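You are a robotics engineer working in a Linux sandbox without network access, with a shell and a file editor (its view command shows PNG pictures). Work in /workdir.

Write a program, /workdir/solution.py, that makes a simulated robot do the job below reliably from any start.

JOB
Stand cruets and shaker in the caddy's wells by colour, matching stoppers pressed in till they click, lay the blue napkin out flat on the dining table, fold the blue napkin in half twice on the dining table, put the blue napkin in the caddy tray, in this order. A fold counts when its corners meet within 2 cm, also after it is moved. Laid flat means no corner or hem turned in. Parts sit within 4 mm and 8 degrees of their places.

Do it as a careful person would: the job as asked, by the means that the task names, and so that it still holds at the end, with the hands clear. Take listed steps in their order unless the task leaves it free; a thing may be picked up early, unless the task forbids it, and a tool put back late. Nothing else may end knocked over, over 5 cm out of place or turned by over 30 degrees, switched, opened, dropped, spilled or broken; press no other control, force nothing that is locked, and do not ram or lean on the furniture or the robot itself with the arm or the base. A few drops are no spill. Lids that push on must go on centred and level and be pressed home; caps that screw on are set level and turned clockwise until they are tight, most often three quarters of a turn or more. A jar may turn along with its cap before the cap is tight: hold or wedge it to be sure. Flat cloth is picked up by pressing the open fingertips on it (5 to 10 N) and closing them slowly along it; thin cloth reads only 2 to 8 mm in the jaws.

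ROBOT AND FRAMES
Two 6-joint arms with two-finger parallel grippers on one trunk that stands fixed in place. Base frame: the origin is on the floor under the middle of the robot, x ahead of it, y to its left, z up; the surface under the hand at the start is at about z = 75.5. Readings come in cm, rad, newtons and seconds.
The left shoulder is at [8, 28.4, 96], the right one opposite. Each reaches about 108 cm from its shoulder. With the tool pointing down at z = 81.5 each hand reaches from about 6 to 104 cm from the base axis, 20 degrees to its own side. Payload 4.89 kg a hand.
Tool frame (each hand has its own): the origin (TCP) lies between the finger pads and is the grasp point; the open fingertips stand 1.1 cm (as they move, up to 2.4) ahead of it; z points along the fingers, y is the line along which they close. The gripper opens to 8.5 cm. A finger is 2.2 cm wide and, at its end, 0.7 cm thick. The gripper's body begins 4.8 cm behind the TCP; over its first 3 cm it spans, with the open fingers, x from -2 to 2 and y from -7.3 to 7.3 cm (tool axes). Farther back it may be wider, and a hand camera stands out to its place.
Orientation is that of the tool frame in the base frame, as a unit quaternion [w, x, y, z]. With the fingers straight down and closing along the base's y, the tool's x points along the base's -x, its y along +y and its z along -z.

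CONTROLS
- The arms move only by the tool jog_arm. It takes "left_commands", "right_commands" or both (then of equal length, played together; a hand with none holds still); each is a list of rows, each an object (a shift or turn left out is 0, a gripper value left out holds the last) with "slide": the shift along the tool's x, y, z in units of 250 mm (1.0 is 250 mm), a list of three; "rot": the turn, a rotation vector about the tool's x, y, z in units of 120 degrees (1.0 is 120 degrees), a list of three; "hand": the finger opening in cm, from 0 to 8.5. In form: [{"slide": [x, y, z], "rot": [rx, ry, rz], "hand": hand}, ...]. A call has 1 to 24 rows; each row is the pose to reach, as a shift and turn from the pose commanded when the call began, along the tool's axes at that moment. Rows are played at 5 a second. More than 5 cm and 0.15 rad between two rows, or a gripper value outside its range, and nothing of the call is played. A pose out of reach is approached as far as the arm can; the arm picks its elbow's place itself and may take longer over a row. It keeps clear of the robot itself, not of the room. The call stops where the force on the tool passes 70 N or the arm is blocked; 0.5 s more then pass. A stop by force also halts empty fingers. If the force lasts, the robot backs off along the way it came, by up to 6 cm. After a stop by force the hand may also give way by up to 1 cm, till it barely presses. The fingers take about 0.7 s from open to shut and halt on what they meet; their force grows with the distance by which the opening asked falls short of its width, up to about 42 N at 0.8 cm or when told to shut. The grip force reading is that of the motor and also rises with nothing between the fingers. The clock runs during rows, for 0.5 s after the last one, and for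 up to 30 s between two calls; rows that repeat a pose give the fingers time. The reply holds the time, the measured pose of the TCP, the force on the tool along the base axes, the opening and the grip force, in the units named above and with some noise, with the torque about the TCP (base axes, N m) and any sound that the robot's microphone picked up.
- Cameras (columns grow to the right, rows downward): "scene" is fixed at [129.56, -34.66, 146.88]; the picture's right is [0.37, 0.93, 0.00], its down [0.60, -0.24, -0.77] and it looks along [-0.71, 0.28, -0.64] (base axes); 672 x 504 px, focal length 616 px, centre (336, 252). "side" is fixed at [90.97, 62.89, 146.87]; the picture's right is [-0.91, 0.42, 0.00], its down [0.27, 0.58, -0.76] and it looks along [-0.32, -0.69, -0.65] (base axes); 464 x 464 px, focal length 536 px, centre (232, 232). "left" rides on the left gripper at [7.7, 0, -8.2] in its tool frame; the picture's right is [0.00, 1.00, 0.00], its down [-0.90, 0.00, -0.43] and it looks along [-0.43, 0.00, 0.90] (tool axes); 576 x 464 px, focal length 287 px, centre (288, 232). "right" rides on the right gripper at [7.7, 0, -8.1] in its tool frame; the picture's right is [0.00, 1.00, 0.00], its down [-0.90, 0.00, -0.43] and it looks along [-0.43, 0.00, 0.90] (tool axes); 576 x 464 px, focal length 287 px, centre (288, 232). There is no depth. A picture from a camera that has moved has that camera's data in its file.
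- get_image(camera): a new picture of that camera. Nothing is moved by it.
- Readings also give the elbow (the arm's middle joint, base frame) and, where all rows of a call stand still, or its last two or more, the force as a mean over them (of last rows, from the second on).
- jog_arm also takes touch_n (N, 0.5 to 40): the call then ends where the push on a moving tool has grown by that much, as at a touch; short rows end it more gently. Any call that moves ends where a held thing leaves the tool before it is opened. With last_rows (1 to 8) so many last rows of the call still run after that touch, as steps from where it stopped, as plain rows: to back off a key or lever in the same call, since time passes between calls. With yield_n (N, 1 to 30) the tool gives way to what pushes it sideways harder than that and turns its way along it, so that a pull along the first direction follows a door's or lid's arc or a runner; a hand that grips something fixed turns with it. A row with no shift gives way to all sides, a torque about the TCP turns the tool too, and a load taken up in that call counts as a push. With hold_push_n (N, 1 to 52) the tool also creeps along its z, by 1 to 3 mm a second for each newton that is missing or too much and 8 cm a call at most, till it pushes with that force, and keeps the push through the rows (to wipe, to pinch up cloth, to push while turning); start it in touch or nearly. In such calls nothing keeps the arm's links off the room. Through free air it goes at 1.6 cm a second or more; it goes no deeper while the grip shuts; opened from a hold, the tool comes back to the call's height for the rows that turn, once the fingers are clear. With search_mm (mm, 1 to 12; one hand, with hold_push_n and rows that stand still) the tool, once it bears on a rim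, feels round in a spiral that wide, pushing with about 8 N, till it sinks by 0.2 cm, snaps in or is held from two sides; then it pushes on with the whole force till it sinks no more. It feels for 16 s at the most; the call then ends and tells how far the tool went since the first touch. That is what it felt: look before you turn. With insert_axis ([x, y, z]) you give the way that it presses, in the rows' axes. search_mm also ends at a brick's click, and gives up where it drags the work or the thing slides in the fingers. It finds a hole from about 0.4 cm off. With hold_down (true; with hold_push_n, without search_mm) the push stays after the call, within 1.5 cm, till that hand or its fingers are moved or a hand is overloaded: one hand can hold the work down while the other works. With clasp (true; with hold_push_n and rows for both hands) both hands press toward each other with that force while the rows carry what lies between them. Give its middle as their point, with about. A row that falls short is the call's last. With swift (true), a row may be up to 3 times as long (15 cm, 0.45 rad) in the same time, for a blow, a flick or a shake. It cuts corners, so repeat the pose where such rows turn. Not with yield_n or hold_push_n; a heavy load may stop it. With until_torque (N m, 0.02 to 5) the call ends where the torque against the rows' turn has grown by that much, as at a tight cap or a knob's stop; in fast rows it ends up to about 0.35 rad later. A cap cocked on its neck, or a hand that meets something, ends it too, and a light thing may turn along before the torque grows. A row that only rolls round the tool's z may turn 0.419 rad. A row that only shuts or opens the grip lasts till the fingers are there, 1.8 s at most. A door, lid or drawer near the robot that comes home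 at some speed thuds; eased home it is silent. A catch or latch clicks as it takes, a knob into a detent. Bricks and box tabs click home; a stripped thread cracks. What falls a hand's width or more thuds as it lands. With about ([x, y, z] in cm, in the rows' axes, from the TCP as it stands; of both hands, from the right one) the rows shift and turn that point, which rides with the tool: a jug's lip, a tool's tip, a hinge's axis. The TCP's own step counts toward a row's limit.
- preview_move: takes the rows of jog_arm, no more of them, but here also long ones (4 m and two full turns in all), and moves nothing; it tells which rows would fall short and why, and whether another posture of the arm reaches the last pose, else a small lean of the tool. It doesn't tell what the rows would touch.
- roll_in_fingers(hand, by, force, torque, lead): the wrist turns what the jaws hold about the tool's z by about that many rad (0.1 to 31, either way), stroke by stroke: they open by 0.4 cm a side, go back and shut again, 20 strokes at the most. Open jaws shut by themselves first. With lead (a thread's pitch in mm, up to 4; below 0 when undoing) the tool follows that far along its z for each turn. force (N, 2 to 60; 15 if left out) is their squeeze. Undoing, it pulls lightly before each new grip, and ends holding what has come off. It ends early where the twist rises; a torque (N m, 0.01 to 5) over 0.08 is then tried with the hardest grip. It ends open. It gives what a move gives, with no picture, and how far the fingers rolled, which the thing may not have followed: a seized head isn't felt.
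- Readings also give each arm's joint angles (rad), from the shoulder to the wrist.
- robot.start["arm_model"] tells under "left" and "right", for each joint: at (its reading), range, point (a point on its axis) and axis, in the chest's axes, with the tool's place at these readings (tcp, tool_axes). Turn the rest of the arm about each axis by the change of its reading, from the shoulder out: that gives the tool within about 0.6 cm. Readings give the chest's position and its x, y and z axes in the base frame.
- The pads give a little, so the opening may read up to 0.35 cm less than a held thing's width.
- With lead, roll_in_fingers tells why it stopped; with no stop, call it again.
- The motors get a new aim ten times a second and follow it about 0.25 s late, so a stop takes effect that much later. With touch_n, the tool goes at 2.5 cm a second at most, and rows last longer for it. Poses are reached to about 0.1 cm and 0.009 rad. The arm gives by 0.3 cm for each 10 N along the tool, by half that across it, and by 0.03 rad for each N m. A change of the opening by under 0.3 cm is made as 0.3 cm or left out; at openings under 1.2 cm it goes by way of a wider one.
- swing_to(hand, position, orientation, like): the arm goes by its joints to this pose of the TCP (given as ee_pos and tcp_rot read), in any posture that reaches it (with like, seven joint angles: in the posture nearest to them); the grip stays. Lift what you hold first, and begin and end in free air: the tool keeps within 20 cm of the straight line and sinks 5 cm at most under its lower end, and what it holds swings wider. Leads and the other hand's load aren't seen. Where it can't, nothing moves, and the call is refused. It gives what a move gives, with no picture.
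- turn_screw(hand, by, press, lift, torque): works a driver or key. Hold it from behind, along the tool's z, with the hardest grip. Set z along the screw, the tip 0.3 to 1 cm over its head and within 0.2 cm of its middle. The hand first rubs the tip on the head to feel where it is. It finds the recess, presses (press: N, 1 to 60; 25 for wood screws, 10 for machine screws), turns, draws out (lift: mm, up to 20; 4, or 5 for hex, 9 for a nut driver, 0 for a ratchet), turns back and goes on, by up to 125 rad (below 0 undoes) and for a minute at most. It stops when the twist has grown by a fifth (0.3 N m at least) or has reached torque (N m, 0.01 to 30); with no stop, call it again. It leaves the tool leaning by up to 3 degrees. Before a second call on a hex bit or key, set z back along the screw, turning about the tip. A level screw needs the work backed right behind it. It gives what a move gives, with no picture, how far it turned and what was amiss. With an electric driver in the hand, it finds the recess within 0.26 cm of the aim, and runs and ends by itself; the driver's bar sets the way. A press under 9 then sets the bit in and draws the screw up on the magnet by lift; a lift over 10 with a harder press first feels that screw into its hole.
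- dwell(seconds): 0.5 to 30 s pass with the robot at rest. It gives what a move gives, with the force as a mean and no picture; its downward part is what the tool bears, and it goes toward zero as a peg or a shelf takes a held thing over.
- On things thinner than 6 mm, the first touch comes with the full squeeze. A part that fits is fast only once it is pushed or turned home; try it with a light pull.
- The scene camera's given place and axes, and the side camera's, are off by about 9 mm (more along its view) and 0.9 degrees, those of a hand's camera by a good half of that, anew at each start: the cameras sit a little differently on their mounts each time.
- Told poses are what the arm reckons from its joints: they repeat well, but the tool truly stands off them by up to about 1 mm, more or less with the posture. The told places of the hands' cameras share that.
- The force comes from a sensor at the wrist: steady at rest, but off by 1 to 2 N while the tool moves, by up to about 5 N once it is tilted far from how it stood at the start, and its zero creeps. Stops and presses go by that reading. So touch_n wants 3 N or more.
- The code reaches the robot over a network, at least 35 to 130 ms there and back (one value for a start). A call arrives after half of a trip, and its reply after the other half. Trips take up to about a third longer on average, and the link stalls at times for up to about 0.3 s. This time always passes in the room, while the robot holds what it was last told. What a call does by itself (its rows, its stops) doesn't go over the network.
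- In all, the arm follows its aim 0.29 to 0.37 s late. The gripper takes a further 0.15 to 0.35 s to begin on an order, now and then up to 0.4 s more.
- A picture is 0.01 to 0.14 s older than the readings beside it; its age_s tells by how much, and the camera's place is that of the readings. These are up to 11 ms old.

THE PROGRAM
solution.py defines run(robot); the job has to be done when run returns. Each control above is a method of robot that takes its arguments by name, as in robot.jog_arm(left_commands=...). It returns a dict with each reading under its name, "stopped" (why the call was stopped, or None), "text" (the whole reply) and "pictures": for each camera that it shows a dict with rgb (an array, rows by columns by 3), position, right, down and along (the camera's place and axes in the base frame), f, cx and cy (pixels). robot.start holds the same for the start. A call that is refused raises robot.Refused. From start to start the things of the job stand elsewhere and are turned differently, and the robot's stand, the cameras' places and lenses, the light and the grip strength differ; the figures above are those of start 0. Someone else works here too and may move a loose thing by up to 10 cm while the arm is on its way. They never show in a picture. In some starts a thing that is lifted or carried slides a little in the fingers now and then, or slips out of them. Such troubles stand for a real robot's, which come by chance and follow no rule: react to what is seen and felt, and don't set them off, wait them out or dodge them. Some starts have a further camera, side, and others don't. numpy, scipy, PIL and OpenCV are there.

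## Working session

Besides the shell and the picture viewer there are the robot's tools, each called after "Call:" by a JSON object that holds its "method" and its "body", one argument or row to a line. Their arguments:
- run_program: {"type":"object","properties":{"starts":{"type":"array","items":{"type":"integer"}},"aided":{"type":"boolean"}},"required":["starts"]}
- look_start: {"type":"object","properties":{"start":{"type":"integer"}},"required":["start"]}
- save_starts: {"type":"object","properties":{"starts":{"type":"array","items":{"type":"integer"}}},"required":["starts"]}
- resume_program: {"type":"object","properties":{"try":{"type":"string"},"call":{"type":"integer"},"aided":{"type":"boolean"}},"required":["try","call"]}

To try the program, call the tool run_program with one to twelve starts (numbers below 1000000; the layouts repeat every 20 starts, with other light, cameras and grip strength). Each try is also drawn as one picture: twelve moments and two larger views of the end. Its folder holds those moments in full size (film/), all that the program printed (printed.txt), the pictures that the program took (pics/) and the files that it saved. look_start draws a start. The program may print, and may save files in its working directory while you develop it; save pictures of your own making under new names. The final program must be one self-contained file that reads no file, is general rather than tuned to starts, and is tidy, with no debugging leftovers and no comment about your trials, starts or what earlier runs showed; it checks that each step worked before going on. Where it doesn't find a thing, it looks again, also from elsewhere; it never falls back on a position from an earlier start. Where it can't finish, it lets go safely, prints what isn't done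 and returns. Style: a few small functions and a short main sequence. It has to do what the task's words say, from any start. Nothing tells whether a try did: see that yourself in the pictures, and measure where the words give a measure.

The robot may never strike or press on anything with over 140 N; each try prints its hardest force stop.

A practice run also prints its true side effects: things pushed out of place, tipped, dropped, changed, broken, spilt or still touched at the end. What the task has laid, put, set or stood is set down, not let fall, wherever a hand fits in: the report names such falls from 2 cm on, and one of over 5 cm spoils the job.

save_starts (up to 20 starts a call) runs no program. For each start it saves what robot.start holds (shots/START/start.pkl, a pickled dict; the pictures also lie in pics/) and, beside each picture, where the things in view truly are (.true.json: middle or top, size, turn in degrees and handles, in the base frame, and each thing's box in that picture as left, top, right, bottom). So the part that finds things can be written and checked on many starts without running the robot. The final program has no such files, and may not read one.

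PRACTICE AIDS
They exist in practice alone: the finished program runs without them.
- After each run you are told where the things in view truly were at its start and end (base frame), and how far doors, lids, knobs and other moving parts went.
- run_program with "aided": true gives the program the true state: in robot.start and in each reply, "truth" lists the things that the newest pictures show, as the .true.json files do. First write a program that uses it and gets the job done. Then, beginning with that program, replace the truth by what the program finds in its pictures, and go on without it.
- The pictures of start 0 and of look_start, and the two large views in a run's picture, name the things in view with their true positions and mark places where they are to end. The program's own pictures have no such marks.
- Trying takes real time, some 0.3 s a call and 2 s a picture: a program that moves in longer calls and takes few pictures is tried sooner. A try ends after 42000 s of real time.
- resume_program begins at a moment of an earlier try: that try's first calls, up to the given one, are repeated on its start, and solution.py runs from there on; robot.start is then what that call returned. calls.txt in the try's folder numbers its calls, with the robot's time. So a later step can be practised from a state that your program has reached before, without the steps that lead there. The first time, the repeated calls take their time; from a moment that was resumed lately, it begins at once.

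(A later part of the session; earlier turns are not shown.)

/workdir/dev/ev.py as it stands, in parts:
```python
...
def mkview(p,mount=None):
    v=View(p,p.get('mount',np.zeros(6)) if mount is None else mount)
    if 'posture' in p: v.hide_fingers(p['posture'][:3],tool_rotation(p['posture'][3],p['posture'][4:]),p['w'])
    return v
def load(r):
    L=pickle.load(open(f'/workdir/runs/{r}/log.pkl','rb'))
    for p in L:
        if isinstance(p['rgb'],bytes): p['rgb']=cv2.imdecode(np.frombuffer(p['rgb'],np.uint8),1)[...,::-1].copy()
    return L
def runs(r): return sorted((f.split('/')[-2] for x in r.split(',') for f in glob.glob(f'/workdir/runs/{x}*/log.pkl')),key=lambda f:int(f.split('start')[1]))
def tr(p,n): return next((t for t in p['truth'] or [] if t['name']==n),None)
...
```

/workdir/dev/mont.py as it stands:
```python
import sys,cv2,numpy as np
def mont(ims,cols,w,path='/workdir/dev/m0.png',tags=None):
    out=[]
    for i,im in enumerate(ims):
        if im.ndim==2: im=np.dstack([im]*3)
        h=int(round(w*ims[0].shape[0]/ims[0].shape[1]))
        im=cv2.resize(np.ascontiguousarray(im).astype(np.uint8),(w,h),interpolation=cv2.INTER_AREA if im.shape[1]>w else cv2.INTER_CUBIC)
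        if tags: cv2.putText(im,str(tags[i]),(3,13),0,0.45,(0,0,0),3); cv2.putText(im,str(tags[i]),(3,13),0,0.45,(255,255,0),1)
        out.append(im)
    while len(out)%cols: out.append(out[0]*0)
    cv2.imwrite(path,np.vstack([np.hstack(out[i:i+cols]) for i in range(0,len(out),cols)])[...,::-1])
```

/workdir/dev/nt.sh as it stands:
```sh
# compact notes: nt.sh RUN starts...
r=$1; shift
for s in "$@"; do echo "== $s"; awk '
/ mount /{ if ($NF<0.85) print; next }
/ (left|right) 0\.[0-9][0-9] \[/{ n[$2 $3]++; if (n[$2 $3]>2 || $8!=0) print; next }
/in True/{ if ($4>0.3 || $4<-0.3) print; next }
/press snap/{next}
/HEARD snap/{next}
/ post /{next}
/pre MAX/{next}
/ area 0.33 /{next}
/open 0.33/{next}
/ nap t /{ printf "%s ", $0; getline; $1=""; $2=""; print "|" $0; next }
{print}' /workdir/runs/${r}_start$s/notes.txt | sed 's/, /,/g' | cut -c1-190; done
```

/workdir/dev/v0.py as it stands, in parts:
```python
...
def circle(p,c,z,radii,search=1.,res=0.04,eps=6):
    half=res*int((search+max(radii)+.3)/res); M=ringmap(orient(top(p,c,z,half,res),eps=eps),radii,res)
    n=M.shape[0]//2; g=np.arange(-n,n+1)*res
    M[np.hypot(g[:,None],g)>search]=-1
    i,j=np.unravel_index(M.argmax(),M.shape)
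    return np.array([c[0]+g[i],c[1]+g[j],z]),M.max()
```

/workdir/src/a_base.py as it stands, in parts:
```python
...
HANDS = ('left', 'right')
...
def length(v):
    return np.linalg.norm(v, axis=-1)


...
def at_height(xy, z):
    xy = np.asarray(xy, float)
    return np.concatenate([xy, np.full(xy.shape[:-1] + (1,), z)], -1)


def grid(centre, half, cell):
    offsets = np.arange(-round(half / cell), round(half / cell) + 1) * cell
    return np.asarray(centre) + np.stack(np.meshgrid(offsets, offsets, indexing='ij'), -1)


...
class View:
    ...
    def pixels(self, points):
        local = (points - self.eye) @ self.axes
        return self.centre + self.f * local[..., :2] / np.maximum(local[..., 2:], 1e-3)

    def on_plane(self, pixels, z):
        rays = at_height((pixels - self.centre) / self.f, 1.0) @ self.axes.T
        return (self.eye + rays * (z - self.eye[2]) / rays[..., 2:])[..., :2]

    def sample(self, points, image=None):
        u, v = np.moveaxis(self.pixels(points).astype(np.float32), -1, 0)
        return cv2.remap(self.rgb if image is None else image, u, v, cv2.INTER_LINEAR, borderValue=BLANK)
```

```bash
cd /workdir; cat src/d_parts.py src/f_main.py; cat dev/x_cloth.py; cat dev/hook.py
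```

```text
# ---- Cruets, shaker and stoppers ----

def free_spot(table):
    """A place that both hands reach with the tool upright, well clear of the things and of the table's edge."""
    places = grid((table.caddy.xy + table.drying_tray.xy) / 2, 24, 1).reshape(-1, 2)
    places = places[(length(places - ARM_BASE['left']) < 87) & (length(places - ARM_BASE['right']) < 80)]
    room = np.min([box.gap(places) for box in table.obstacles()], 0)
    inland = places[:, 0] - table.edge
    return places[np.argmax(np.minimum(np.minimum(room, 6), inland - 5) + 0.1 * inland)]


def free_yaw(table, xy, opening, liked):
    """The yaw nearest to the liked one at which the open fingers have room on both sides of a place."""
    yaws = np.arange(-135, 136, 15)
    fingers = xy + np.multiply.outer((-1, 1), (opening / 2 + 0.7) * unit(yaws + 90).T)
    room = np.min([abs(box.gap(fingers)) for box in table.obstacles()], (0, 1))
    return yaws[np.argmax(np.minimum(room, 2.2) - abs(yaws - liked) / 500)]


def jaws_for(part):
    return 2 * radius_of(part.shape) + 2.2


def grasp(bot, hand, part, xy, z, yaw, lean=UPRIGHT):
    """Comes down on a part with care and shuts the fingers on it."""
    bot.go(hand, Aim(xy, max(z + 6, 11), yaw, lean, jaws_for(part)))
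    bot.go(hand, Aim(z=z), touch_n=5)
    require(bot.height(hand) < z + 1.5, f'the fingers met something above the {part.name}')
    bot.go(hand, Aim(grip=SHUT))
    require(1 < bot.opening(hand) < 2 * radius_of(part.shape) + 0.4, f'the {part.name} is not in the fingers')


def pick(bot, table, hand, part, sighting, yaw, hold):
    """Grasps a part from above with the fingertips so high over what it rests on."""
    grasp(bot, hand, part, thick_end(part, sighting), table.floor(sighting.xy) + hold, yaw)


def thick_end(part, sighting):
    """Where a part is grasped: its middle, but a lying stopper's head."""
    return sighting.xy + 0.35 * unit(sighting.heading) * (part.shape is STOPPER and sighting.tilt % 180 > 0)


def carry(bot, table, hand, route, yaw, hold, girth=2.6):
    """Takes what a hand holds along a route, just high enough to clear the things on it."""
    stops = [bot.place(hand), *route]
    way = np.vstack([np.linspace(a, b, int(length(b - a) / 2) + 2) for a, b in zip(stops, stops[1:])])
    tops = maximum_filter1d(np.max([box.top * (box.gap(way) < girth) for box in table.obstacles()], 0), 3)
    yaws = np.interp(range(len(way)), (0, len(way) - 1), (bot.posture(hand)[3], yaw))
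    bot.go(hand, *(Aim(xy, top + hold + 3.2, turn, grip=SHUT) for xy, top, turn in zip(way, tops, yaws)), step=2.2)
    require(bot.opening(hand) > 1, 'what the hand carried has slipped out')


def open_and_rise(bot, hand, opening):
    bot.go(hand, Aim(grip=opening))
    bot.go(hand, Aim(z=max(bot.height(hand) + 3, 13)))


def set_down(bot, hand, part):
    """Lowers a part till it stands and lets go of it."""
    bot.go(hand, Aim(z=0.1, grip=SHUT), step=0.3, touch_n=3)
    open_and_rise(bot, hand, jaws_for(part))


def shift(bot, table, hand, part, sighting):
    """Brings a part to a free spot; one that lies is turned so that its top points away from the robot."""
    if sighting.tilt % 180:
        yaw = sighting.heading if abs(sighting.heading) <= 135 else wrapped(sighting.heading, 180)
        end_yaw, hold, girth = np.clip(wrapped(yaw - sighting.heading), -135, 135), 0.3, 4.8
    else:
        yaw = end_yaw = free_yaw(table, sighting.xy, jaws_for(part), 0)
        hold, girth = 0.4 if part.shape is STOPPER else 1.6, 2.6
    pick(bot, table, hand, part, sighting, yaw, hold)
    carry(bot, table, hand, [free_spot(table)], end_yaw, hold, girth)
    set_down(bot, hand, part)


def tip_up(bot, part, sighting):
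    """Grasps a lying part with the tool leaning over its top, and leans the tool back till the part stands."""
    way, turn = unit(sighting.heading), min(sighting.tilt, 90)
    low = 0.2 + 1.1 * unit(0.55 * turn)[1]
    grasp(bot, 'right', part, thick_end(part, sighting) - 0.3 * way, low, sighting.heading, 0.55 * turn * way)
    bot.go('right', Aim(z=height_of(part.shape) / 2 + 3, grip=SHUT), Aim(lean=-0.45 * turn * way, grip=SHUT), step=2)
    set_down(bot, 'right', part)


def lower_into(bot, xy, seat, margin):
    """Lowers the right hand to a seat, feeling round for the hole if it stops short; returns whether it got in."""
    bot.go('right', Aim(xy, grip=SHUT))
    bot.go('right', Aim(z=seat - 0.6, grip=SHUT), step=0.3, touch_n=4)
    if bot.height('right') > seat + margin:
        bot.go('right', Aim(), Aim(), hold_push_n=8, search_mm=4)
    return seat - 0.5 < bot.height('right') < seat + margin and bot.opening('right') > 1


def press_home(bot):
    """Presses harder and harder till the stopper clicks."""
    for push in (15, 25, 35, 50):
        if 'snap' not in bot.heard:
            bot.go('right', *[Aim()] * 4, hold_push_n=push)
    bot.go('right', Aim(z=bot.height('right') - 0.03 * min(-bot.force('right')[2], 0)))


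def seat(bot, table, part, sighting):
    """Stands a bottle in its well or presses a stopper into its cruet; if it does not go in, it is put back."""
    stopper, yaw = part.shape is STOPPER, wrapped(table.caddy.heading + 45, 180) - 135
    hold = 1.0 if stopper else RIM - FLOOR + 0.4
    pick(bot, table, 'right', part, sighting, free_yaw(table, sighting.xy, jaws_for(part), yaw), hold)
    carry(bot, table, 'right', [table.well(part) - 7 * unit(table.caddy.heading), table.well(part)], yaw, hold)
    follow_caddy(bot, table)
    while length(bot.place('right') - table.well(part)) > 1.5:
        bot.go('right', Aim(z=max(bot.height('right'), 14)), Aim(table.well(part)), Aim(), step=2.2)
        follow_caddy(bot, table)
    bot.heard = ''
    if stopper:
        score, mouth = find_circles(bot.view('right'), table.well(part), FLOOR + height_of(CRUET), CRUET.rims, 0.7)
        done = score > 0.15 and lower_into(bot, mouth, FLOOR + height_of(CRUET) - 0.8 + hold, 0.5)
    else:
        _, well = find_circles(bot.view('right'), table.well(part), RIM, RING, 0.2)
        done = lower_into(bot, well, FLOOR + hold, 1.5)
    if not done and 'snap' not in bot.heard:
        carry(bot, table, 'right', [free_spot(table)], yaw, hold + 1)
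        set_down(bot, 'right', part)
        return
    if stopper:
        press_home(bot)
    open_and_rise(bot, 'right', 2 * radius_of(part.shape) + 1.4)
    table.seated.append(part)


def advance(bot, table, hand, part, sighting):
    """The next move on a part's way from wherever and however it rests to its seat."""
    clear = min(box.gap(sighting.xy) for box in table.obstacles()) > 3
    if hand == 'right' and sighting.tilt == 0:
        seat(bot, table, part, sighting)
    elif hand == 'right' and clear and abs(sighting.heading) <= 30:
        tip_up(bot, part, sighting)
    else:
        shift(bot, table, hand, part, sighting)


def bring_home(bot, table, part):
    near = table.loose.pop(part).xy
    for _ in range(14):
        sighting = locate(bot, table, part, near)
        hand = hand_for(sighting.xy)
        park(bot, *set(HANDS) - {hand})
        try:
            advance(bot, table, hand, part, sighting)
        except Trouble:
            free_hand(bot, hand)
        if part in table.seated:
            return
        near = bot.place(hand)
    raise Trouble(f'the {part.name} could not be seated')


def free_hand(bot, hand):
    """After a mishap: sets down what the hand may still hold, opens it and lifts it clear."""
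    bot.wait(1.5)
    if bot.state[hand + '_grip_force'] > 15 and bot.opening(hand) > 1:
        bot.go(hand, Aim(z=0.1), touch_n=3)
    open_and_rise(bot, hand, min(bot.opening(hand) + 2, OPEN))


def fill_wells(bot, table):
    for parts in (BOTTLES, STOPPERS):
        for part in sorted(parts, key=lambda each: length(table.loose[each].xy - table.caddy.xy)):
            bring_home(bot, table, part)


# ---- The job ----

def retried(times, attempt, recover):
    """Makes attempts till one works, recovering after each that does not."""
    for left in reversed(range(times)):
        try:
            return attempt()
        except Trouble:
            recover()
            if not left:
                raise


def run(robot):
    bot = Bot(robot)
    steps = ['bottles in their wells and stoppered', 'napkin laid flat', 'napkin folded twice', 'napkin in the caddy']
    done = 0

    def napkin_steps():
        nonlocal done
        for done, step in enumerate((lay_flat, fold_twice, stow), 1):
            step(bot, table)

    try:
        table = retried(3, partial(survey, bot), partial(park, bot, *HANDS))
        fill_wells(bot, table)
        retried(12, napkin_steps, partial(bot.wait, 1))
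    except Trouble as trouble:
        print(f'Stopped because {trouble}. Not done: {"; ".join(steps[done:])}.')
    park(bot, *HANDS)
def quick(bot):
    T={t['name']:t for t in bot.state['truth']}
    park(bot,*HANDS); pic('scene','s'); T.update({t['name']:t for t in bot.state['truth']})
    pic('left','s'); T.update({t['name']:t for t in bot.state['truth']}); pic('right','s'); T.update({t['name']:t for t in bot.state['truth']})
    c,y=T['caddy tray'],T['yellow drying tray']
    table=Table(Box(np.array(c['top'][:2]),c['yaw']+90,TRAY_HALF+WALL,RIM),Box(np.array(y['centre'][:2]),y['yaw']+90,np.array([12.5,10]),1.1),Cloth(np.array(T['blue napkin']['centre'][:2]),None))
    table.edge=T['dining table']['top'][0]-42.57; TB[0]=table
    tops=[(np.array(T[p.name]['centre'][:2]),.55+height_of(p.shape),p.shape.rims) for p in BOTTLES+STOPPERS if p.name in T]
    calibrate(bot,[tops,[(w,RIM,RING) for w in table.caddy.outer(WELLS)]])
    return table
_pt=hang_taut; EMU=[1]
def hang_taut(bot,*a):
    r=_pt(bot,*a)
    if EMU:
        EMU.pop(); h=HANDS[int(bot.robot.start['left_ee_pos'][0]*100)%2]; bot.go(h,Aim(grip=3),Aim(),Aim(),Aim(grip=0)); raise Trouble('emulated loss '+h)
    if bot.state['t']>520: raise Trouble('time up')
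    return r
def run(robot):
    bot=Bot(robot)
    try:
        table=quick(bot)
        _s=see_napkin
        for k in range(8):
            try:
                if bot.state['t']>520: break
                lay_flat(bot,table); fold_twice(bot,table); stow(bot,table); break
            except Trouble: bot.wait(1)
    finally: dump()
_sn=see_napkin
def see_napkin(bot,table,h=40):
    o=_sn(bot,table,h)
    if bot.state['t']>520 and h==40: raise Trouble('time up')
    return o


import pickle as _pk, functools as _ft
LOG=[]; TAG=['']; B=[None]
def note(*a): print('%4d'%B[0].robot.n,*[np.round(x,2).tolist() if isinstance(x,(np.ndarray,float,np.floating)) else x for x in a],file=open('notes.txt','a'))
class Count:
    def __init__(s,r): s.r=r; s.n=0
    def __getattr__(s,k):
        a=getattr(s.r,k)
        if k in('start','Refused'): return a
        def f(**o):
            s.n+=1; rep=a(**o)
            if rep.get('stopped') and 'changed' not in rep['stopped'] and 'it sank' not in rep['stopped']: note('STOP',rep['stopped'][:90],rep['left_ee_pos'],rep['right_ee_pos'])
            if rep.get('heard'): note('HEARD',rep['heard'])
            return rep
        return f
_init=Bot.__init__
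def _i(self,r): _init(self,Count(r)); B[0]=self
Bot.__init__=_i
_view=Bot.view
def _logview(self,camera):
    v=_view(self,camera); p=dict(v.picture,cam=camera,tag=TAG[0],truth=self.state.get('truth'),mount=self.mount[camera].copy(),t=self.state['t'],n=self.robot.n)
    if camera in HANDS: p['posture']=self.posture(camera); p['w']=self.opening(camera)
    p['rgb']=cv2.imencode('.jpg',p['rgb'][...,::-1],[cv2.IMWRITE_JPEG_QUALITY,96,cv2.IMWRITE_JPEG_SAMPLING_FACTOR,cv2.IMWRITE_JPEG_SAMPLING_FACTOR_444])[1].tobytes()
    LOG.append(p); return v
Bot.view=_logview
def pic(cam,tag): t=TAG[0]; TAG[0]=tag; v=B[0].view(cam); TAG[0]=t; return v
def truth(n): return next((t for t in B[0].state.get('truth') or [] if t['name']==n),None)
def dump(): _pk.dump(LOG,open('log.pkl','wb'))
def wrap(name,before=None,after=None,tag=None):
    f=globals()[name]
    def g(*a,**k):
        t=TAG[0]
        if tag: TAG[0]=tag(*a,**k) if callable(tag) else tag
        try:
            if before: before(*a,**k)
            r=f(*a,**k)
            if after: after(r,*a,**k)
            return r
        finally: TAG[0]=t
    globals()[name]=g
_ti=Trouble.__init__
def _t(self,m): _ti(self,m); note('TROUBLE',m[:110])
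Trouble.__init__=_t
def gaps(tag):
    t=truth('blue napkin')
    if not t: return
    K=np.array(t['own_corners']); D=length(K[:,None]-K)
    if np.sort(D.ravel())[7]>12: return note('  ',tag,'open',t['lies_open'],'diag',D[0,2],D[1,3])
    if D.max()>20:
        K=K[np.argsort(K[:,1])]; return note('  ',tag,'R',K[:2].ravel()-np.tile([TB[0].edge,0,75.5],2),'L',K[2:].ravel()-np.tile([TB[0].edge,0,75.5],2))
    note('  ',tag,'MAX %.1f'%D.max(),(K-K.mean(0)).round(1)[:,:2].tolist(),'x',K[:,0].mean()-TB[0].edge,'top',t['top_z'])
def err(name,xy):
    t=truth(name); return None if t is None else (np.round(xy-t['centre'][:2],2).tolist(),t['tilt'])
TB=[None]
wrap('survey',tag='survey',after=lambda r,b:(TB.__setitem__(0,r),note('survey t',b.state['t'],'edge',r.edge,r.caddy.xy,float(r.caddy.heading),r.drying_tray.xy,2*r.drying_tray.half,''.join(sorted(r.wells,key=lambda k:r.wells[k][1])))))
wrap('fit_mount',after=lambda r,*a:note('mount',r[0][:3],r[1]))
wrap('locate',tag=lambda b,t,p,*a:'loc '+p.name)
wrap('advance',tag=lambda b,t,h,p,s:'adv '+p.name,before=lambda b,t,h,p,s:note(p.name,h,'%.2f'%s.score,s.xy,s.tilt,s.heading,err(p.name,s.xy)))
wrap('lower_into',after=lambda r,b,xy,z,m:note('   in',r,b.height('right')-z,b.place('right')-xy,b.heard))
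wrap('press_home',after=lambda r,b:note('   press',b.heard))
wrap('see_napkin',tag=lambda b,t,h=40:'flat' if h==40 else 'quarter',after=lambda o,b,t,h=40:(note('nap t',round(b.state['t']),'area',area(o)/NAPKIN**2,'flaw',flaw(o,NAPKIN if h==40 else NAPKIN/2+.4),2*box_of(o).half,box_of(o).xy),gaps('true')))
wrap('gather',after=lambda r,b,q:note('   gather',[(h[0],x.xy.round().tolist(),b.opening(h)) for h,x in q.items()]))
wrap('scoop',before=lambda b,e,y:gaps('pre'),after=lambda r,b,e,y:(pic('right','scoop'),note('   scoop',b.opening('right'),b.force('right')),gaps('post')))
wrap('unravel',tag='kite',before=lambda b,t:note('UNRAVEL',hands_on_cloth(b)))
wrap('shake_out',before=lambda b,s,p,q:note('   shake %.2f %.2f'%(p.score,q.score),length(p.xy-q.xy),[round(float(length(np.array(truth('blue napkin')['own_corners'])[:,:2]-c.xy).min()),1) for c in (p,q)] if truth('blue napkin') else ''))
wrap('hang_taut',after=lambda r,*a:(note('   taut',r),pic('scene','taut')))
def _cerr(r,b,t):
    c=truth('caddy tray')
    if c and length(t.caddy.xy-c['top'][:2])>.4: note('   caddy off',t.caddy.xy-c['top'][:2])
wrap('follow_caddy',after=_cerr)
wrap('fold_once',tag='strip'); wrap('stow',tag='stow')
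_run=run
def run(robot):
    try: _run(robot)
    finally: dump()
```

```bash
cd /workdir; sh dev/nt.sh 040 0 2 7 8 9 12 13 18; cat dev/sh.py; cat dev/ed.py
```

```text
== 0
  22    shake 0.77 1.03 23.7 [0.3,0.5]
  26    gather [('l',[67.0,10.0],0.17),('r',[75.0,-6.0],0.2)]
  30    taut 22.64
  32 TROUBLE emulated loss left
  33 UNRAVEL ['right']
  45    gather [('l',[60.0,0.0],0.53)]
  49    taut 27.03
  63    gather [('r',[56.0,-4.0],0.2)]
  67    taut 26.74
  81    gather [('l',[61.0,6.0],0.2)]
  85    taut 33.59
  96 nap t 226 area 0.68 flaw 10.85 [29.9,29.3] [68.1,-4.7] |  open 0.68 diag 19.31 41.79
  96    shake 1.05 1.02 27.92 [0.1,0.2]
 100    gather [('l',[56.0,8.0],0.2),('r',[57.0,-16.0],0.11)]
 101 STOP stopped in row 3 (right hand): the held thing left the tool; the commanded pose is now the [55.56,7.52,83.97] [56.92,-15.94,83.95]
 101 TROUBLE stopped in row 3 (right hand): the held thing left the tool; the commanded pose is now the measured one
 102 UNRAVEL ['left']
 114    gather [('r',[60.0,-14.0],0.2)]
 118    taut 34.36
 129 nap t 317 area 0.64 flaw 11.86 [28.45,30.96] [67.59,-4.55] |  open 0.64 diag 9.62 41.51
 129    shake 0.69 1.05 27.9 [0.1,0.1]
 133    gather [('l',[57.0,6.0],0.0),('r',[55.0,-17.0],0.2)]
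 134 STOP stopped in row 3 (left hand): the held thing left the tool; the commanded pose is now the  [56.75,5.93,88.3] [55.48,-17.03,78.03]
 134 TROUBLE stopped in row 3 (left hand): the held thing left the tool; the commanded pose is now the measured one
 135 UNRAVEL ['right']
 148    gather [('l',[61.0,4.0],0.2)]
 152    taut 34.87
 163 nap t 406 area 0.62 flaw 11.9 [27.87,31.51] [67.3,-3.93] |  open 0.62 diag 9.28 41.22
 163    shake 1.05 0.97 27.38 [0.2,0.1]
 167    gather [('l',[55.0,8.0],0.2),('r',[57.0,-15.0],0.36)]
 171    taut 23.67
 183 nap t 461 area 0.92 flaw 2.58 [29.05,29.48] [68.04,-3.13] |  open 0.92 diag 39.29 40.24
 199 nap t 500 area 0.97 flaw 0.86 [29.57,29.69] [67.77,-3.46] |  open 0.97 diag 41.21 40.76
 215 nap t 539 area 0.98 flaw 0.56 [29.63,29.82] [67.89,-3.56] |  open 0.98 diag 41.41 41.05
 215 TROUBLE time up
== 2
  22    shake 0.82 1.03 23.69 [0.3,0.7]
  26    gather [('l',[77.0,10.0],0.35),('r',[85.0,-6.0],0.19)]
  30    taut 17.56
  32 TROUBLE emulated loss right
  33 UNRAVEL ['left']
  45    gather [('r',[62.0,-6.0],0.19)]
  49    taut 27.62
  63    gather [('l',[64.0,3.0],0.16)]
  65 TROUBLE the napkin slipped
  66 UNRAVEL ['right']
  78    gather [('l',[67.0,4.0],0.16)]
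  82    taut 30.31
  96    gather [('r',[61.0,-9.0],0.35)]
 100    taut 30.62
 114    gather [('l',[71.0,8.0],0.4)]
 118    taut 29.44
 132    gather [('r',[71.0,-17.0],0.29)]
 136    taut 31.17
 150    gather [('l',[66.0,7.0],0.4)]
 154    taut 31.82
 165 nap t 418 area 0.46 flaw 9.86 [19.64,38.34] [66.36,-7.22] |  open 0.47 diag 35.76 7.03
 165    shake 0.95 0.66 26.05 [0.1,0.3]
 169    gather [('l',[63.0,10.0],0.0),('r',[61.0,-11.0],0.19)]
 170 STOP stopped in row 3 (left hand): the held thing left the tool; the commanded pose is now the  [62.93,10.18,87.36] [61.26,-11.13,78.1]
 170 TROUBLE stopped in row 3 (left hand): the held thing left the tool; the commanded pose is now the measured one
 171 UNRAVEL ['right']
 184    gather [('l',[58.0,2.0],0.4)]
 188    taut 33.17
 199 nap t 507 area 0.65 flaw 10.39 [31.9,27.22] [71.74,-3.43] |  open 0.65 diag 12.84 40.37
 199    shake 0.89 0.76 26.74 [0.6,0.1]
 203    gather [('l',[59.0,9.0],0.19),('r',[61.0,-14.0],0.16)]
 207    taut 23.13
 208 TROUBLE time up
== 7
  22    shake 0.80 1.04 23.69 [0.1,0.6]
  26    gather [('l',[72.0,15.0],0.39),('r',[80.0,-1.0],0.27)]
  30    taut 17.98
  32 TROUBLE emulated loss left
  33 UNRAVEL ['right']
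  45    gather [('l',[64.0,6.0],0.21)]
  49    taut 33.6
  60 nap t 133 area 0.59 flaw 12.51 [28.48,30.52] [73.51,-0.06] |  open 0.6 diag 8.79 40.97
  60    shake 1.05 1.05 27.88 [0.2,0.2]
  64    gather [('l',[61.0,12.0],0.21),('r',[62.0,-11.0],0.15)]
  65 STOP stopped in row 3 (right hand): the held thing left the tool; the commanded pose is now the [60.85,12.05,83.94] [62.26,-11.31,84.05]
  65 TROUBLE stopped in row 3 (right hand): the held thing left the tool; the commanded pose is now the measured one
  66 UNRAVEL ['left']
  79    gather [('r',[62.0,-10.0],0.45)]
  83    taut 32.88
  94 nap t 226 area 0.66 flaw 11.56 [29.89,28.5] [69.54,-1.14] |  open 0.66 diag 11.51 40.95
  94    shake 0.89 1.04 28.17 [0.4,0.1]
  98    gather [('l',[60.0,11.0],0.0),('r',[56.0,-12.0],0.24)]
  99 STOP stopped in row 3 (left hand): the held thing left the tool; the commanded pose is now the  [59.93,11.43,87.41] [56.2,-11.8,78.05]
  99 TROUBLE stopped in row 3 (left hand): the held thing left the tool; the commanded pose is now the measured one
 100 UNRAVEL ['right']
 113    gather [('l',[65.0,13.0],0.21)]
 117    taut 33.67
 128 nap t 316 area 0.62 flaw 11.67 [32.12,27.19] [71.99,0.22] |  open 0.63 diag 11.14 41.65
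 128    shake 1.04 0.65 26.69 [0.2,0.2]
 132    gather [('l',[60.0,13.0],0.24),('r',[61.0,-10.0],0.15)]
 136    taut 22.11
 148 nap t 366 area 0.91 flaw 1.49 [28.93,29.4] [72.17,0.06] |  open 0.91 diag 38.97 39.95
 164 nap t 404 area 0.96 flaw 1.11 [29.4,30.18] [72.18,-0.37] |  open 0.96 diag 40.06 41.64
 175 nap t 430 area 0.98 flaw 0.47 [29.55,29.83] [72.09,-0.42] |  open 0.99 diag 41.13 41.49
 179    gather [('l',[71.0,12.0],0.27),('r',[73.0,-13.0],0.24)]
 186    pre R [-0.53,-15.0,-0.6,-0.83,-14.7,0.1] L [-0.53,14.3,0.8,-0.33,14.7,-0.8]
 190    scoop 0.27 [1.1,1.1,1.6]
 200 nap t 505 area 0.25 flaw 0.54 [15.31,14.86] [54.41,-7.98] |  MAX 1.5 [[-0.6,-0.1],[0.5,0.4],[0.3,0.2],[-0.4,-0.3]] x -0.28 top 77.4
 204    scoop 0.33 [1.2,0.7,3.4]
 217 nap t 544 area 0.27 flaw 1.67 [15.88,16.32] [65.2,-34.17] |  MAX 2.3 [[-0.8,-0.4],[0.6,0.3],[1.1,0.4],[-1.0,-0.5]] x 10.74 top 78.4
== 8
  22    shake 0.76 1.03 23.73 [0.3,0.6]
  26    gather [('l',[77.0,5.0],0.09),('r',[85.0,-11.0],0.25)]
  29    gather [('l',[78.0,4.0],0.25)]
  33    taut 19.08
  35 TROUBLE emulated loss left
  36 UNRAVEL ['right']
  48    gather [('l',[66.0,-0.0],0.19)]
  52    taut 33.63
  59 STOP stopped in row 8 (right hand): the force on the tool passed its limit at 93 N (the reading [58.17,22.69,95.71] [84.83,-20.44,89.82]
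  59 TROUBLE stopped in row 8 (right hand): the force on the tool passed its limit at 93 N (the readings are from after the
  89 nap t 222 area 0.28 flaw 14.82 [38.25,14.68] [80.09,6.81] |  R [21.57,-8.3,0.1,24.47,-4.9,31.8] L [20.67,-2.7,7.2,24.27,-1.6,10.8]
  92    gather [('r',[67.0,-4.0],0.47)]
  92 UNRAVEL ['right']
 103    gather [('l',[84.0,-10.0],0.31)]
 107    taut 12.38
 121    gather [('r',[66.0,-14.0],0.37)]
 125    taut 28.15
 139    gather [('l',[64.0,1.0],0.28)]
 143    taut 34.27
 154 nap t 411 area 0.39 flaw 12.02 [37.81,17.48] [67.64,-15.48] |  open 0.41 diag 37.3 2.04
 154    shake 0.98 0.69 24.58 [0.3,0.1]
 158    gather [('l',[61.0,0.0],0.12),('r',[64.0,-19.0],0.28)]
 159 STOP stopped in row 4 (left hand): the held thing left the tool; the commanded pose is now the  [61.34,0.43,84.57] [63.77,-19.46,84.54]
 159 TROUBLE stopped in row 4 (left hand): the held thing left the tool; the commanded pose is now the measured one
 160 UNRAVEL ['right']
 172    gather [('l',[79.0,-4.0],0.28)]
 176    taut 18.91
 190    gather [('r',[62.0,-19.0],0.28)]
 194    taut 32.76
 195 TROUBLE time up
== 9
  22    shake 0.68 1.04 23.75 [0.2,0.6]
  26    gather [('l',[67.0,-0.0],0.07),('r',[75.0,-16.0],0.2)]
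  29    gather [('l',[68.0,-1.0],0.44)]
  33    taut 19.67
  35 TROUBLE emulated loss left
  36 UNRAVEL ['right']
  48    gather [('l',[62.0,-8.0],0.48)]
  52    taut 26.91
  66    gather [('r',[60.0,-14.0],0.17)]
  70    taut 23.05
  84    gather [('l',[62.0,-7.0],0.2)]
  88    taut 30.11
 102    gather [('r',[60.0,-23.0],0.75)]
 106    taut 33.83
 117 nap t 283 area 0.68 flaw 11.05 [28.05,31.0] [65.2,-15.45] |  open 0.66 diag 12.41 41.07
 117    shake 1.01 0.96 28.4 [0.1,0.4]
 121    gather [('l',[55.0,-3.0],0.0),('r',[53.0,-27.0],0.2)]
 122 STOP stopped in row 3 (left hand): the held thing left the tool; the commanded pose is now the  [55.09,-3.12,81.73] [52.71,-26.85,78.05]
 122 TROUBLE stopped in row 3 (left hand): the held thing left the tool; the commanded pose is now the measured one
 123 UNRAVEL ['right']
 136    gather [('l',[60.0,-7.0],0.51)]
 140    taut 28.4
 154    gather [('r',[60.0,-19.0],0.2)]
 158    taut 28.71
 172    gather [('l',[59.0,-3.0],0.24)]
 176    taut 33.74
 187 nap t 471 area 0.6 flaw 12.57 [28.16,30.8] [67.91,-13.65] |  open 0.6 diag 7.97 40.27
 187    shake 0.86 0.59 28.11 [0.3,0.1]
 191    gather [('l',[56.0,-2.0],0.2),('r',[57.0,-24.0],0.41)]
 192 STOP stopped in row 4 (right hand): the held thing left the tool; the commanded pose is now the [56.33,-1.51,85.66] [56.98,-24.32,85.73]
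 192 TROUBLE stopped in row 4 (right hand): the held thing left the tool; the commanded pose is now the measured one
 193 UNRAVEL ['left']
 205    gather [('r',[59.0,-22.0],0.41)]
 209    taut 31.2
 210 TROUBLE time up
== 12
  22 nap t 33 area 0.32 flaw 10.3 [19.2,24.96] [74.62,8.32] |  open 0.33 diag 21.53 19.23
  22    shake 0.70 1.04 23.71 [0.3,0.6]
  26    gather [('l',[72.0,20.0],0.16),('r',[80.0,4.0],0.21)]
  28 TROUBLE the napkin slipped
  29 UNRAVEL ['right']
  41    gather [('l',[63.0,12.0],0.29)]
  45    taut 32.42
  47 TROUBLE emulated loss left
  48 UNRAVEL ['right']
  60    gather [('l',[63.0,12.0],0.21)]
  64    taut 33.56
  75 nap t 179 area 0.65 flaw 11.51 [28.85,30.61] [73.29,2.89] |  open 0.65 diag 11.93 41.02
  75    shake 1.05 1.02 28.03 [0.2,0.4]
  79    gather [('l',[60.0,15.0],0.39),('r',[62.0,-9.0],0.0)]
  80 STOP stopped in row 3 (right hand): the held thing left the tool; the commanded pose is now the [60.42,14.53,78.07] [62.32,-8.75,87.35]
  80 TROUBLE stopped in row 3 (right hand): the held thing left the tool; the commanded pose is now the measured one
  81 UNRAVEL ['left']
  94    gather [('r',[60.0,-2.0],1.09)]
  98    taut 32.51
 114 nap t 284 area 0.28 flaw 13.94 [24.06,15.56] [74.11,29.61] |  R [17.47,19.1,0.2,34.07,26.6,0.7] L [24.67,32.1,5.2,28.37,37.0,3.8]
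 117    gather [('l',[67.0,27.0],1.04)]
 117 UNRAVEL ['left']
 129    gather [('r',[66.0,0.0],0.83)]
 133    taut 23.97
 147    gather [('l',[68.0,2.0],0.36)]
 151    taut 19.6
 165    gather [('r',[66.0,1.0],0.31)]
 169    taut 24.64
 183    gather [('l',[68.0,7.0],0.44)]
 187    taut 24.86
 201    gather [('r',[63.0,4.0],0.29)]
 205    taut 25.77
 206 TROUBLE time up
== 13
  22    shake 0.70 1.03 23.76 [0.1,0.5]
  26    gather [('l',[67.0,-0.0],0.0),('r',[75.0,-16.0],0.31)]
  29    gather [('l',[68.0,-1.0],0.37)]
  33    taut 19.11
  35 TROUBLE emulated loss right
  36 UNRAVEL ['left']
  49    gather [('r',[68.0,-23.0],0.78)]
  53    taut 26.73
  67    gather [('l',[65.0,-4.0],0.28)]
  71    taut 31.24
  85    gather [('r',[63.0,-28.0],0.19)]
  89    taut 34.11
 100 nap t 248 area 0.44 flaw 13.55 [27.05,28.48] [65.96,-15.27] |  open 0.45 diag 35.39 3.48
 100    shake 1.01 0.54 27.82 [0.1,0.1]
 104    gather [('l',[55.0,-4.0],0.25),('r',[53.0,-27.0],0.37)]
 108    taut 19.7
 120 nap t 301 area 0.45 flaw 9.66 [19.84,37.68] [63.66,-7.87] |  open 0.46 diag 33.42 2.8
 123    gather [('r',[57.0,-5.0],0.25)]
 123 UNRAVEL ['right']
 135    gather [('l',[77.0,-11.0],0.31)]
 139    taut 15.17
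 153    gather [('r',[58.0,-10.0],0.19)]
 157    taut 23.95
 171    gather [('l',[63.0,-14.0],0.81)]
 175    taut 20.08
 189    gather [('r',[74.0,-20.0],0.25)]
 193    taut 18.42
 207    gather [('l',[64.0,-16.0],0.25)]
 211    taut 18.25
 212 TROUBLE time up
== 18
  22    shake 0.76 1.03 23.73 [0.4,0.7]
  26    gather [('l',[67.0,20.0],0.48),('r',[75.0,4.0],0.2)]
  30    taut 22.86
  32 TROUBLE emulated loss left
  33 UNRAVEL ['right']
  45    gather [('l',[59.0,12.0],0.16)]
  49    taut 33.38
  60 nap t 132 area 0.5 flaw 9.0 [20.5,32.92] [67.21,7.94] |  open 0.5 diag 8.82 38.07
  60    shake 1.04 1.05 26.59 [0.1,0.3]
  64    gather [('l',[57.0,20.0],0.2),('r',[62.0,-2.0],0.0)]
  67    gather [('r',[62.0,-1.0],0.2)]
  71    taut 21.79
  83 nap t 190 area 0.93 flaw 1.31 [29.14,29.69] [67.53,4.47] |  open 0.93 diag 39.82 38.79
  99 nap t 227 area 0.96 flaw 0.91 [29.53,29.6] [67.19,4.14] |  open 0.96 diag 40.39 39.93
 115 nap t 264 area 0.98 flaw 1.51 [29.74,29.81] [67.52,4.16] |  open 0.98 diag 41.11 39.87
 115    shake 1.04 0.94 29.42 [0.1,0.1]
 119    gather [('l',[55.0,17.0],0.2),('r',[55.0,-8.0],0.0)]
 120 STOP stopped in row 3 (right hand): the held thing left the tool; the commanded pose is now the [55.49,16.91,78.08] [54.85,-7.77,87.39]
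 120 TROUBLE stopped in row 3 (right hand): the held thing left the tool; the commanded pose is now the measured one
 121 UNRAVEL ['left']
 134    gather [('r',[59.0,-3.0],0.2)]
 138    taut 34.75
 149 nap t 352 area 0.63 flaw 12.29 [28.68,30.61] [67.43,4.1] |  open 0.63 diag 9.2 41.31
 149    shake 0.80 1.04 28.19 [0.1,0.2]
 153    gather [('l',[57.0,16.0],0.0),('r',[55.0,-8.0],0.2)]
 156    gather [('l',[57.0,15.0],0.36)]
 160    taut 22.96
 172 nap t 416 area 0.95 flaw 1.25 [29.43,29.61] [68.08,4.95] |  open 0.95 diag 40.69 39.89
 188 nap t 453 area 0.98 flaw 0.68 [29.68,29.82] [67.65,4.77] |  open 0.98 diag 41.28 41.14
 192    gather [('l',[67.0,17.0],0.2),('r',[69.0,-8.0],0.32)]
 199    pre R [-0.63,-12.9,-0.3,-0.43,-12.7,0.2] L [-0.73,16.4,0.0,-0.63,16.6,0.4]
 203    scoop 0.2 [4.7,-0.7,-1.3]
 213 nap t 527 area 0.25 flaw 0.58 [15.4,15.05] [49.34,-5.9] |  MAX 1.3 [[0.2,0.7],[-0.3,0.5],[-0.0,-0.5],[0.2,-0.6]] x 0.2 top 78.0
 217    scoop 0.28 [2.4,-0.4,5.6]
 230 nap t 566 area 0.26 flaw 1.48 [15.75,16.09] [62.21,-26.21] |  MAX 2.5 [[0.3,-0.0],[0.3,0.2],[-0.7,1.1],[0.0,-1.2]] x 13.45 top 78.7
from ev import *
# usage: sh.py run tags(comma; tag or cam:tag, #k) width [half] [cols]
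run,tags,w=sys.argv[1],sys.argv[2].split(','),int(sys.argv[3]); half=float(sys.argv[4]) if len(sys.argv)>4 else 20
ims=[];T=[]
for f in runs(run):
    L=load(f)
    for tg in tags:
        k=-1
        if '#' in tg: tg,k=tg.split('#'); k=k if k=='*' else int(k)
        P=[p for p in L if tg in(p['tag'],p['cam']+':'+p['tag'])]
        if k!='*' and (not P or k>=len(P)): ims.append(np.zeros((300,300,3))); T.append(''); continue
        for p in (P if k=='*' else [P[k]]):
            v=mkview(p); t=tr(p,'blue napkin')
            if t: c=np.array(t['centre'])-(0,0,75.5)
            else:
                m=likeness(v.masked,'blue')>.5; c=at_height(v.on_plane(np.median(np.argwhere(m),0)[::-1],.5),.5) if m.any() else np.array([65,0,.5])
            if p['cam'] in HANDS and p['posture'][2]>10:
                im=v.sample(at_height(grid(c[:2],half,half/200)[::-1,::-1],.3))
                for q in (t or {}).get('own_corners',[]):
                    u=200-(v.on_plane(v.pixels(np.array(q)-(0,0,75.5)),.3)-c[:2])*200/half; cv2.circle(im,(int(u[1]),int(u[0])),5,(255,255,0),1)
            elif p['cam'] in HANDS: im=v.rgb[:,56:520]
            else: im=cv2.getRectSubPix(v.rgb,(int(2*half*v.f/length(c-v.eye)),)*2,tuple(map(float,v.pixels(c))))
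            ims.append(im); T.append(f.split('start')[1]+' '+tg+' %d'%p['n'])
ims[0]=cv2.resize(ims[0],(300,300))
mont(ims,int(sys.argv[5]) if len(sys.argv)>5 else len(tags) if len(tags)>3 else len(tags)*(8//len(tags) if len(tags)>1 else 6),w,tags=T)
import re
def sub(f,a,b,n=1):
    f='/workdir/'+f; s=open(f).read(); assert s.count(a)>=1,(f,a); open(f,'w').write(s.replace(a,b) if n==0 else s.replace(a,b,n))
def fn(f,name,new):
    """replace top-level function"""
    f='/workdir/'+f; s=open(f).read(); m=re.search(r'^def %s\(.*?(?=\n\n\n|\Z)'%name,s,re.S|re.M); assert m,name
    t=s[:m.start()]+new.strip('\n')+s[m.end():] if new else s[:m.start()]+s[m.end()+3:]
    open(f,'w').write(t.rstrip('\n')+'\n')
```

```bash
cd /workdir/dev; cat ev.py | head -60; python - <<'E'
from ev import *
for f in runs('040'):
    L=load(f); print(f,[(p['tag'],p['n']) for p in L if p['tag']=='flat'])
E
```

```text
import sys,pickle,glob,time; sys.path.insert(0,'/workdir/dev')
from mont import *
import os
for f in sorted(glob.glob('/workdir/src/[a-y]_*.py')): exec(compile(open(f).read(),f,'exec'))
cv2.setNumThreads(1)
PARTS={p.name:p for p in BOTTLES+STOPPERS}
def mkview(p,mount=None):
    v=View(p,p.get('mount',np.zeros(6)) if mount is None else mount)
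    if 'posture' in p: v.hide_fingers(p['posture'][:3],tool_rotation(p['posture'][3],p['posture'][4:]),p['w'])
    return v
def load(r):
    L=pickle.load(open(f'/workdir/runs/{r}/log.pkl','rb'))
    for p in L:
        if isinstance(p['rgb'],bytes): p['rgb']=cv2.imdecode(np.frombuffer(p['rgb'],np.uint8),1)[...,::-1].copy()
    return L
def runs(r): return sorted((f.split('/')[-2] for x in r.split(',') for f in glob.glob(f'/workdir/runs/{x}*/log.pkl')),key=lambda f:int(f.split('start')[1]))
def tr(p,n): return next((t for t in p['truth'] or [] if t['name']==n),None)
def crop(v,xy,z,s=None,shape=None,half=6):
    G=at_height(grid(xy,half,half/60),z); im=v.sample(G).copy()
    if s is not None:
        sh,_=draw(v,shape,at_height(s.xy,z),s.tilt,s.heading,G,half/60)
        e=(cv2.dilate(sh,np.ones((2,2)))!=cv2.erode(sh,np.ones((2,2)))); im[e]=im[e]//2+[0,127,127]
    return im
040_start0 [('flat', 20), ('flat', 22), ('flat', 94), ('flat', 96), ('flat', 127), ('flat', 129), ('flat', 161), ('flat', 163), ('flat', 181), ('flat', 183), ('flat', 197), ('flat', 199), ('flat', 213), ('flat', 215)]
040_start2 [('flat', 20), ('flat', 22), ('flat', 163), ('flat', 165), ('flat', 197), ('flat', 199)]
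040_start7 [('flat', 20), ('flat', 22), ('flat', 58), ('flat', 60), ('flat', 92), ('flat', 94), ('flat', 126), ('flat', 128), ('flat', 146), ('flat', 148), ('flat', 162), ('flat', 164), ('flat', 173), ('flat', 175)]
040_start8 [('flat', 20), ('flat', 22), ('flat', 63), ('flat', 65), ('flat', 68), ('flat', 70), ('flat', 73), ('flat', 76), ('flat', 78), ('flat', 81), ('flat', 84), ('flat', 86), ('flat', 89), ('flat', 152), ('flat', 154)]
040_start9 [('flat', 20), ('flat', 22), ('flat', 115), ('flat', 117), ('flat', 185), ('flat', 187)]
040_start12 [('flat', 20), ('flat', 22), ('flat', 73), ('flat', 75), ('flat', 107), ('flat', 109), ('flat', 112), ('flat', 114)]
040_start13 [('flat', 20), ('flat', 22), ('flat', 98), ('flat', 100), ('flat', 118), ('flat', 120)]
040_start18 [('flat', 20), ('flat', 22), ('flat', 58), ('flat', 60), ('flat', 81), ('flat', 83), ('flat', 97), ('flat', 99), ('flat', 113), ('flat', 115), ('flat', 147), ('flat', 149), ('flat', 170), ('flat', 172), ('flat', 186), ('flat', 188)]
```

```bash
cd /workdir/dev; cat mont.py; cat > s2.py <<'E'
from ev import *
# s2.py run start:n,... width cols half
run=sys.argv[1]; ims=[];T=[]; half=float(sys.argv[5]) if len(sys.argv)>5 else 22
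C={}
for it in sys.argv[2].split(','):
    s,n=it.split(':'); L=C.setdefault(s,None) or load(f'{run}_start{s}'); C[s]=L
    p=min(L,key=lambda p:abs(p['n']-int(n))); v=mkview(p); t=tr(p,'blue napkin')
    c=np.array(t['centre'])-(0,0,75.5) if t else np.array([65,0,.5])
    if p['cam'] in HANDS and p['posture'][2]>10:
        im=v.sample(at_height(grid(c[:2],half,half/200)[::-1,::-1],.3))
        for q in (t or {}).get('own_corners',[]):
            u=200-(v.on_plane(v.pixels(np.array(q)-(0,0,75.5)),.3)-c[:2])*200/half; cv2.circle(im,(int(u[1]),int(u[0])),5,(255,255,0),1)
    elif p['cam'] in HANDS: im=v.rgb[:,56:520]
    else: im=cv2.getRectSubPix(v.rgb,(int(2*half*v.f/length(c-v.eye)),)*2,tuple(map(float,v.pixels(c))))
    ims.append(im); T.append(it)
ims[0]=cv2.resize(ims[0],(300,300))
mont(ims,int(sys.argv[4]),int(sys.argv[3]),tags=T)
E
python s2.py 040 0:96,0:129,0:163,2:165,2:199,7:60,7:94,7:128,8:154,9:117,9:187,12:75,13:100,18:60,18:149,18:115 1400 4
```

```text
import sys,cv2,numpy as np
def mont(ims,cols,w,path='/workdir/dev/m0.png',tags=None):
    out=[]
    for i,im in enumerate(ims):
        if im.ndim==2: im=np.dstack([im]*3)
        h=int(round(w*ims[0].shape[0]/ims[0].shape[1]))
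        im=cv2.resize(np.ascontiguousarray(im).astype(np.uint8),(w,h),interpolation=cv2.INTER_AREA if im.shape[1]>w else cv2.INTER_CUBIC)
        if tags: cv2.putText(im,str(tags[i]),(3,13),0,0.45,(0,0,0),3); cv2.putText(im,str(tags[i]),(3,13),0,0.45,(255,255,0),1)
        out.append(im)
    while len(out)%cols: out.append(out[0]*0)
    cv2.imwrite(path,np.vstack([np.hstack(out[i:i+cols]) for i in range(0,len(out),cols)])[...,::-1])
```

View /workdir/dev/m0.png

```text
read_image /workdir/dev/m0.png failed: ret.returncode=1, ret.stderr=b'convert: the picture is 5600x5600 pixels; each side may be at most 4096\n'
```

```bash
cd /workdir/dev; python s2.py 040 0:96,0:129,0:163,2:165,2:199,7:60,7:94,7:128,8:154,9:117,9:187,12:75,13:100,18:60,18:149,18:115 330 4
```

```text
(no output)
```

View /workdir/dev/m0.png

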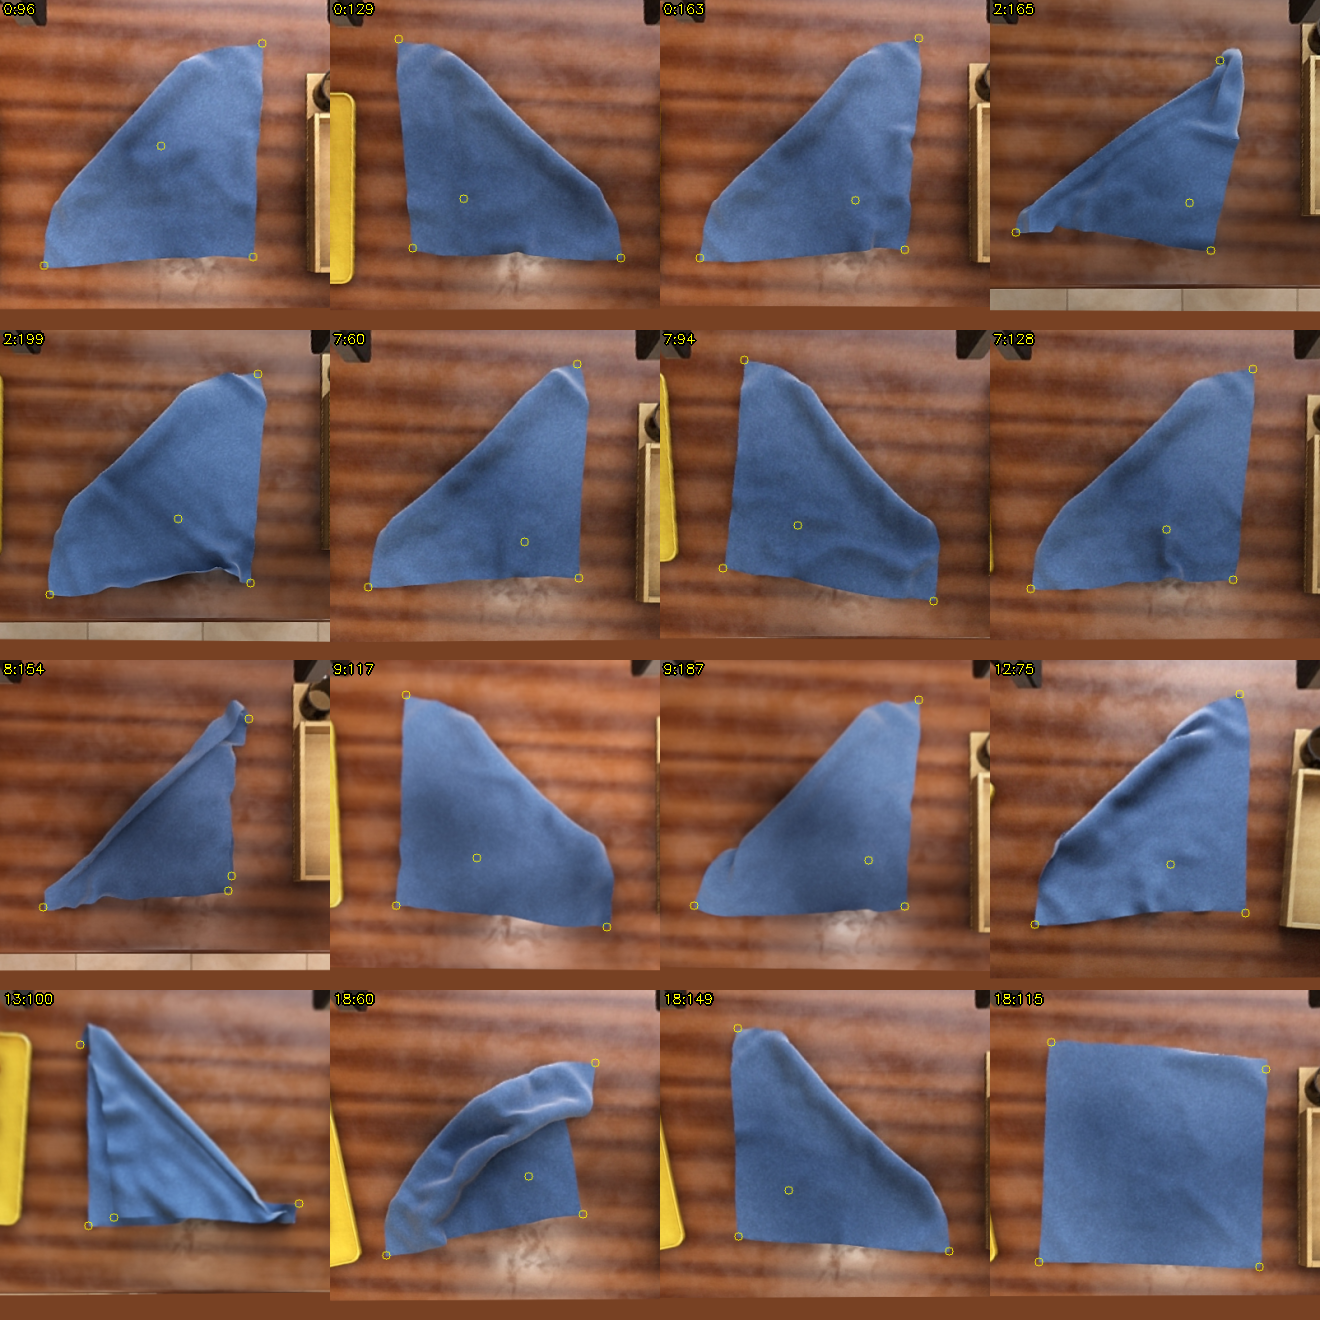

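```bash
cd /workdir; ls runs/040_start8; sed -n 46,62p runs/040_start8/calls.txt | cut -c1-420; python - <<'E'
import pickle,numpy as np
s=pickle.load(open('/workdir/shots/0/start.pkl','rb'))
for h in ('left','right'):
    for j in s['arm_model'][h]['joints'] if 'joints' in s['arm_model'][h] else s['arm_model'][h]: print(h,j)
E
```

```text
calls.txt
film
film.png
log.pkl
notes.txt
pics
printed.txt
solution.py
46 112.9 s jog_arm
47 116.5 s jog_arm
48 120.9 s jog_arm
49 123.8 s jog_arm
50 124.9 s dwell
51 128.4 s jog_arm
52 129.6 s dwell
53 129.7 s get_image
54 132.6 s jog_arm
55 137.8 s jog_arm
56 140.7 s jog_arm
57 142.8 s jog_arm
58 143.7 s jog_arm
59 145.8 s jog_arm
60 147.4 s dwell
61 149.7 s jog_arm
62 153.8 s jog_arm
left at
left range
left point
left axis
left slides
left tcp
left tool_axes
right at
right range
right point
right axis
right slides
right tcp
right tool_axes
```

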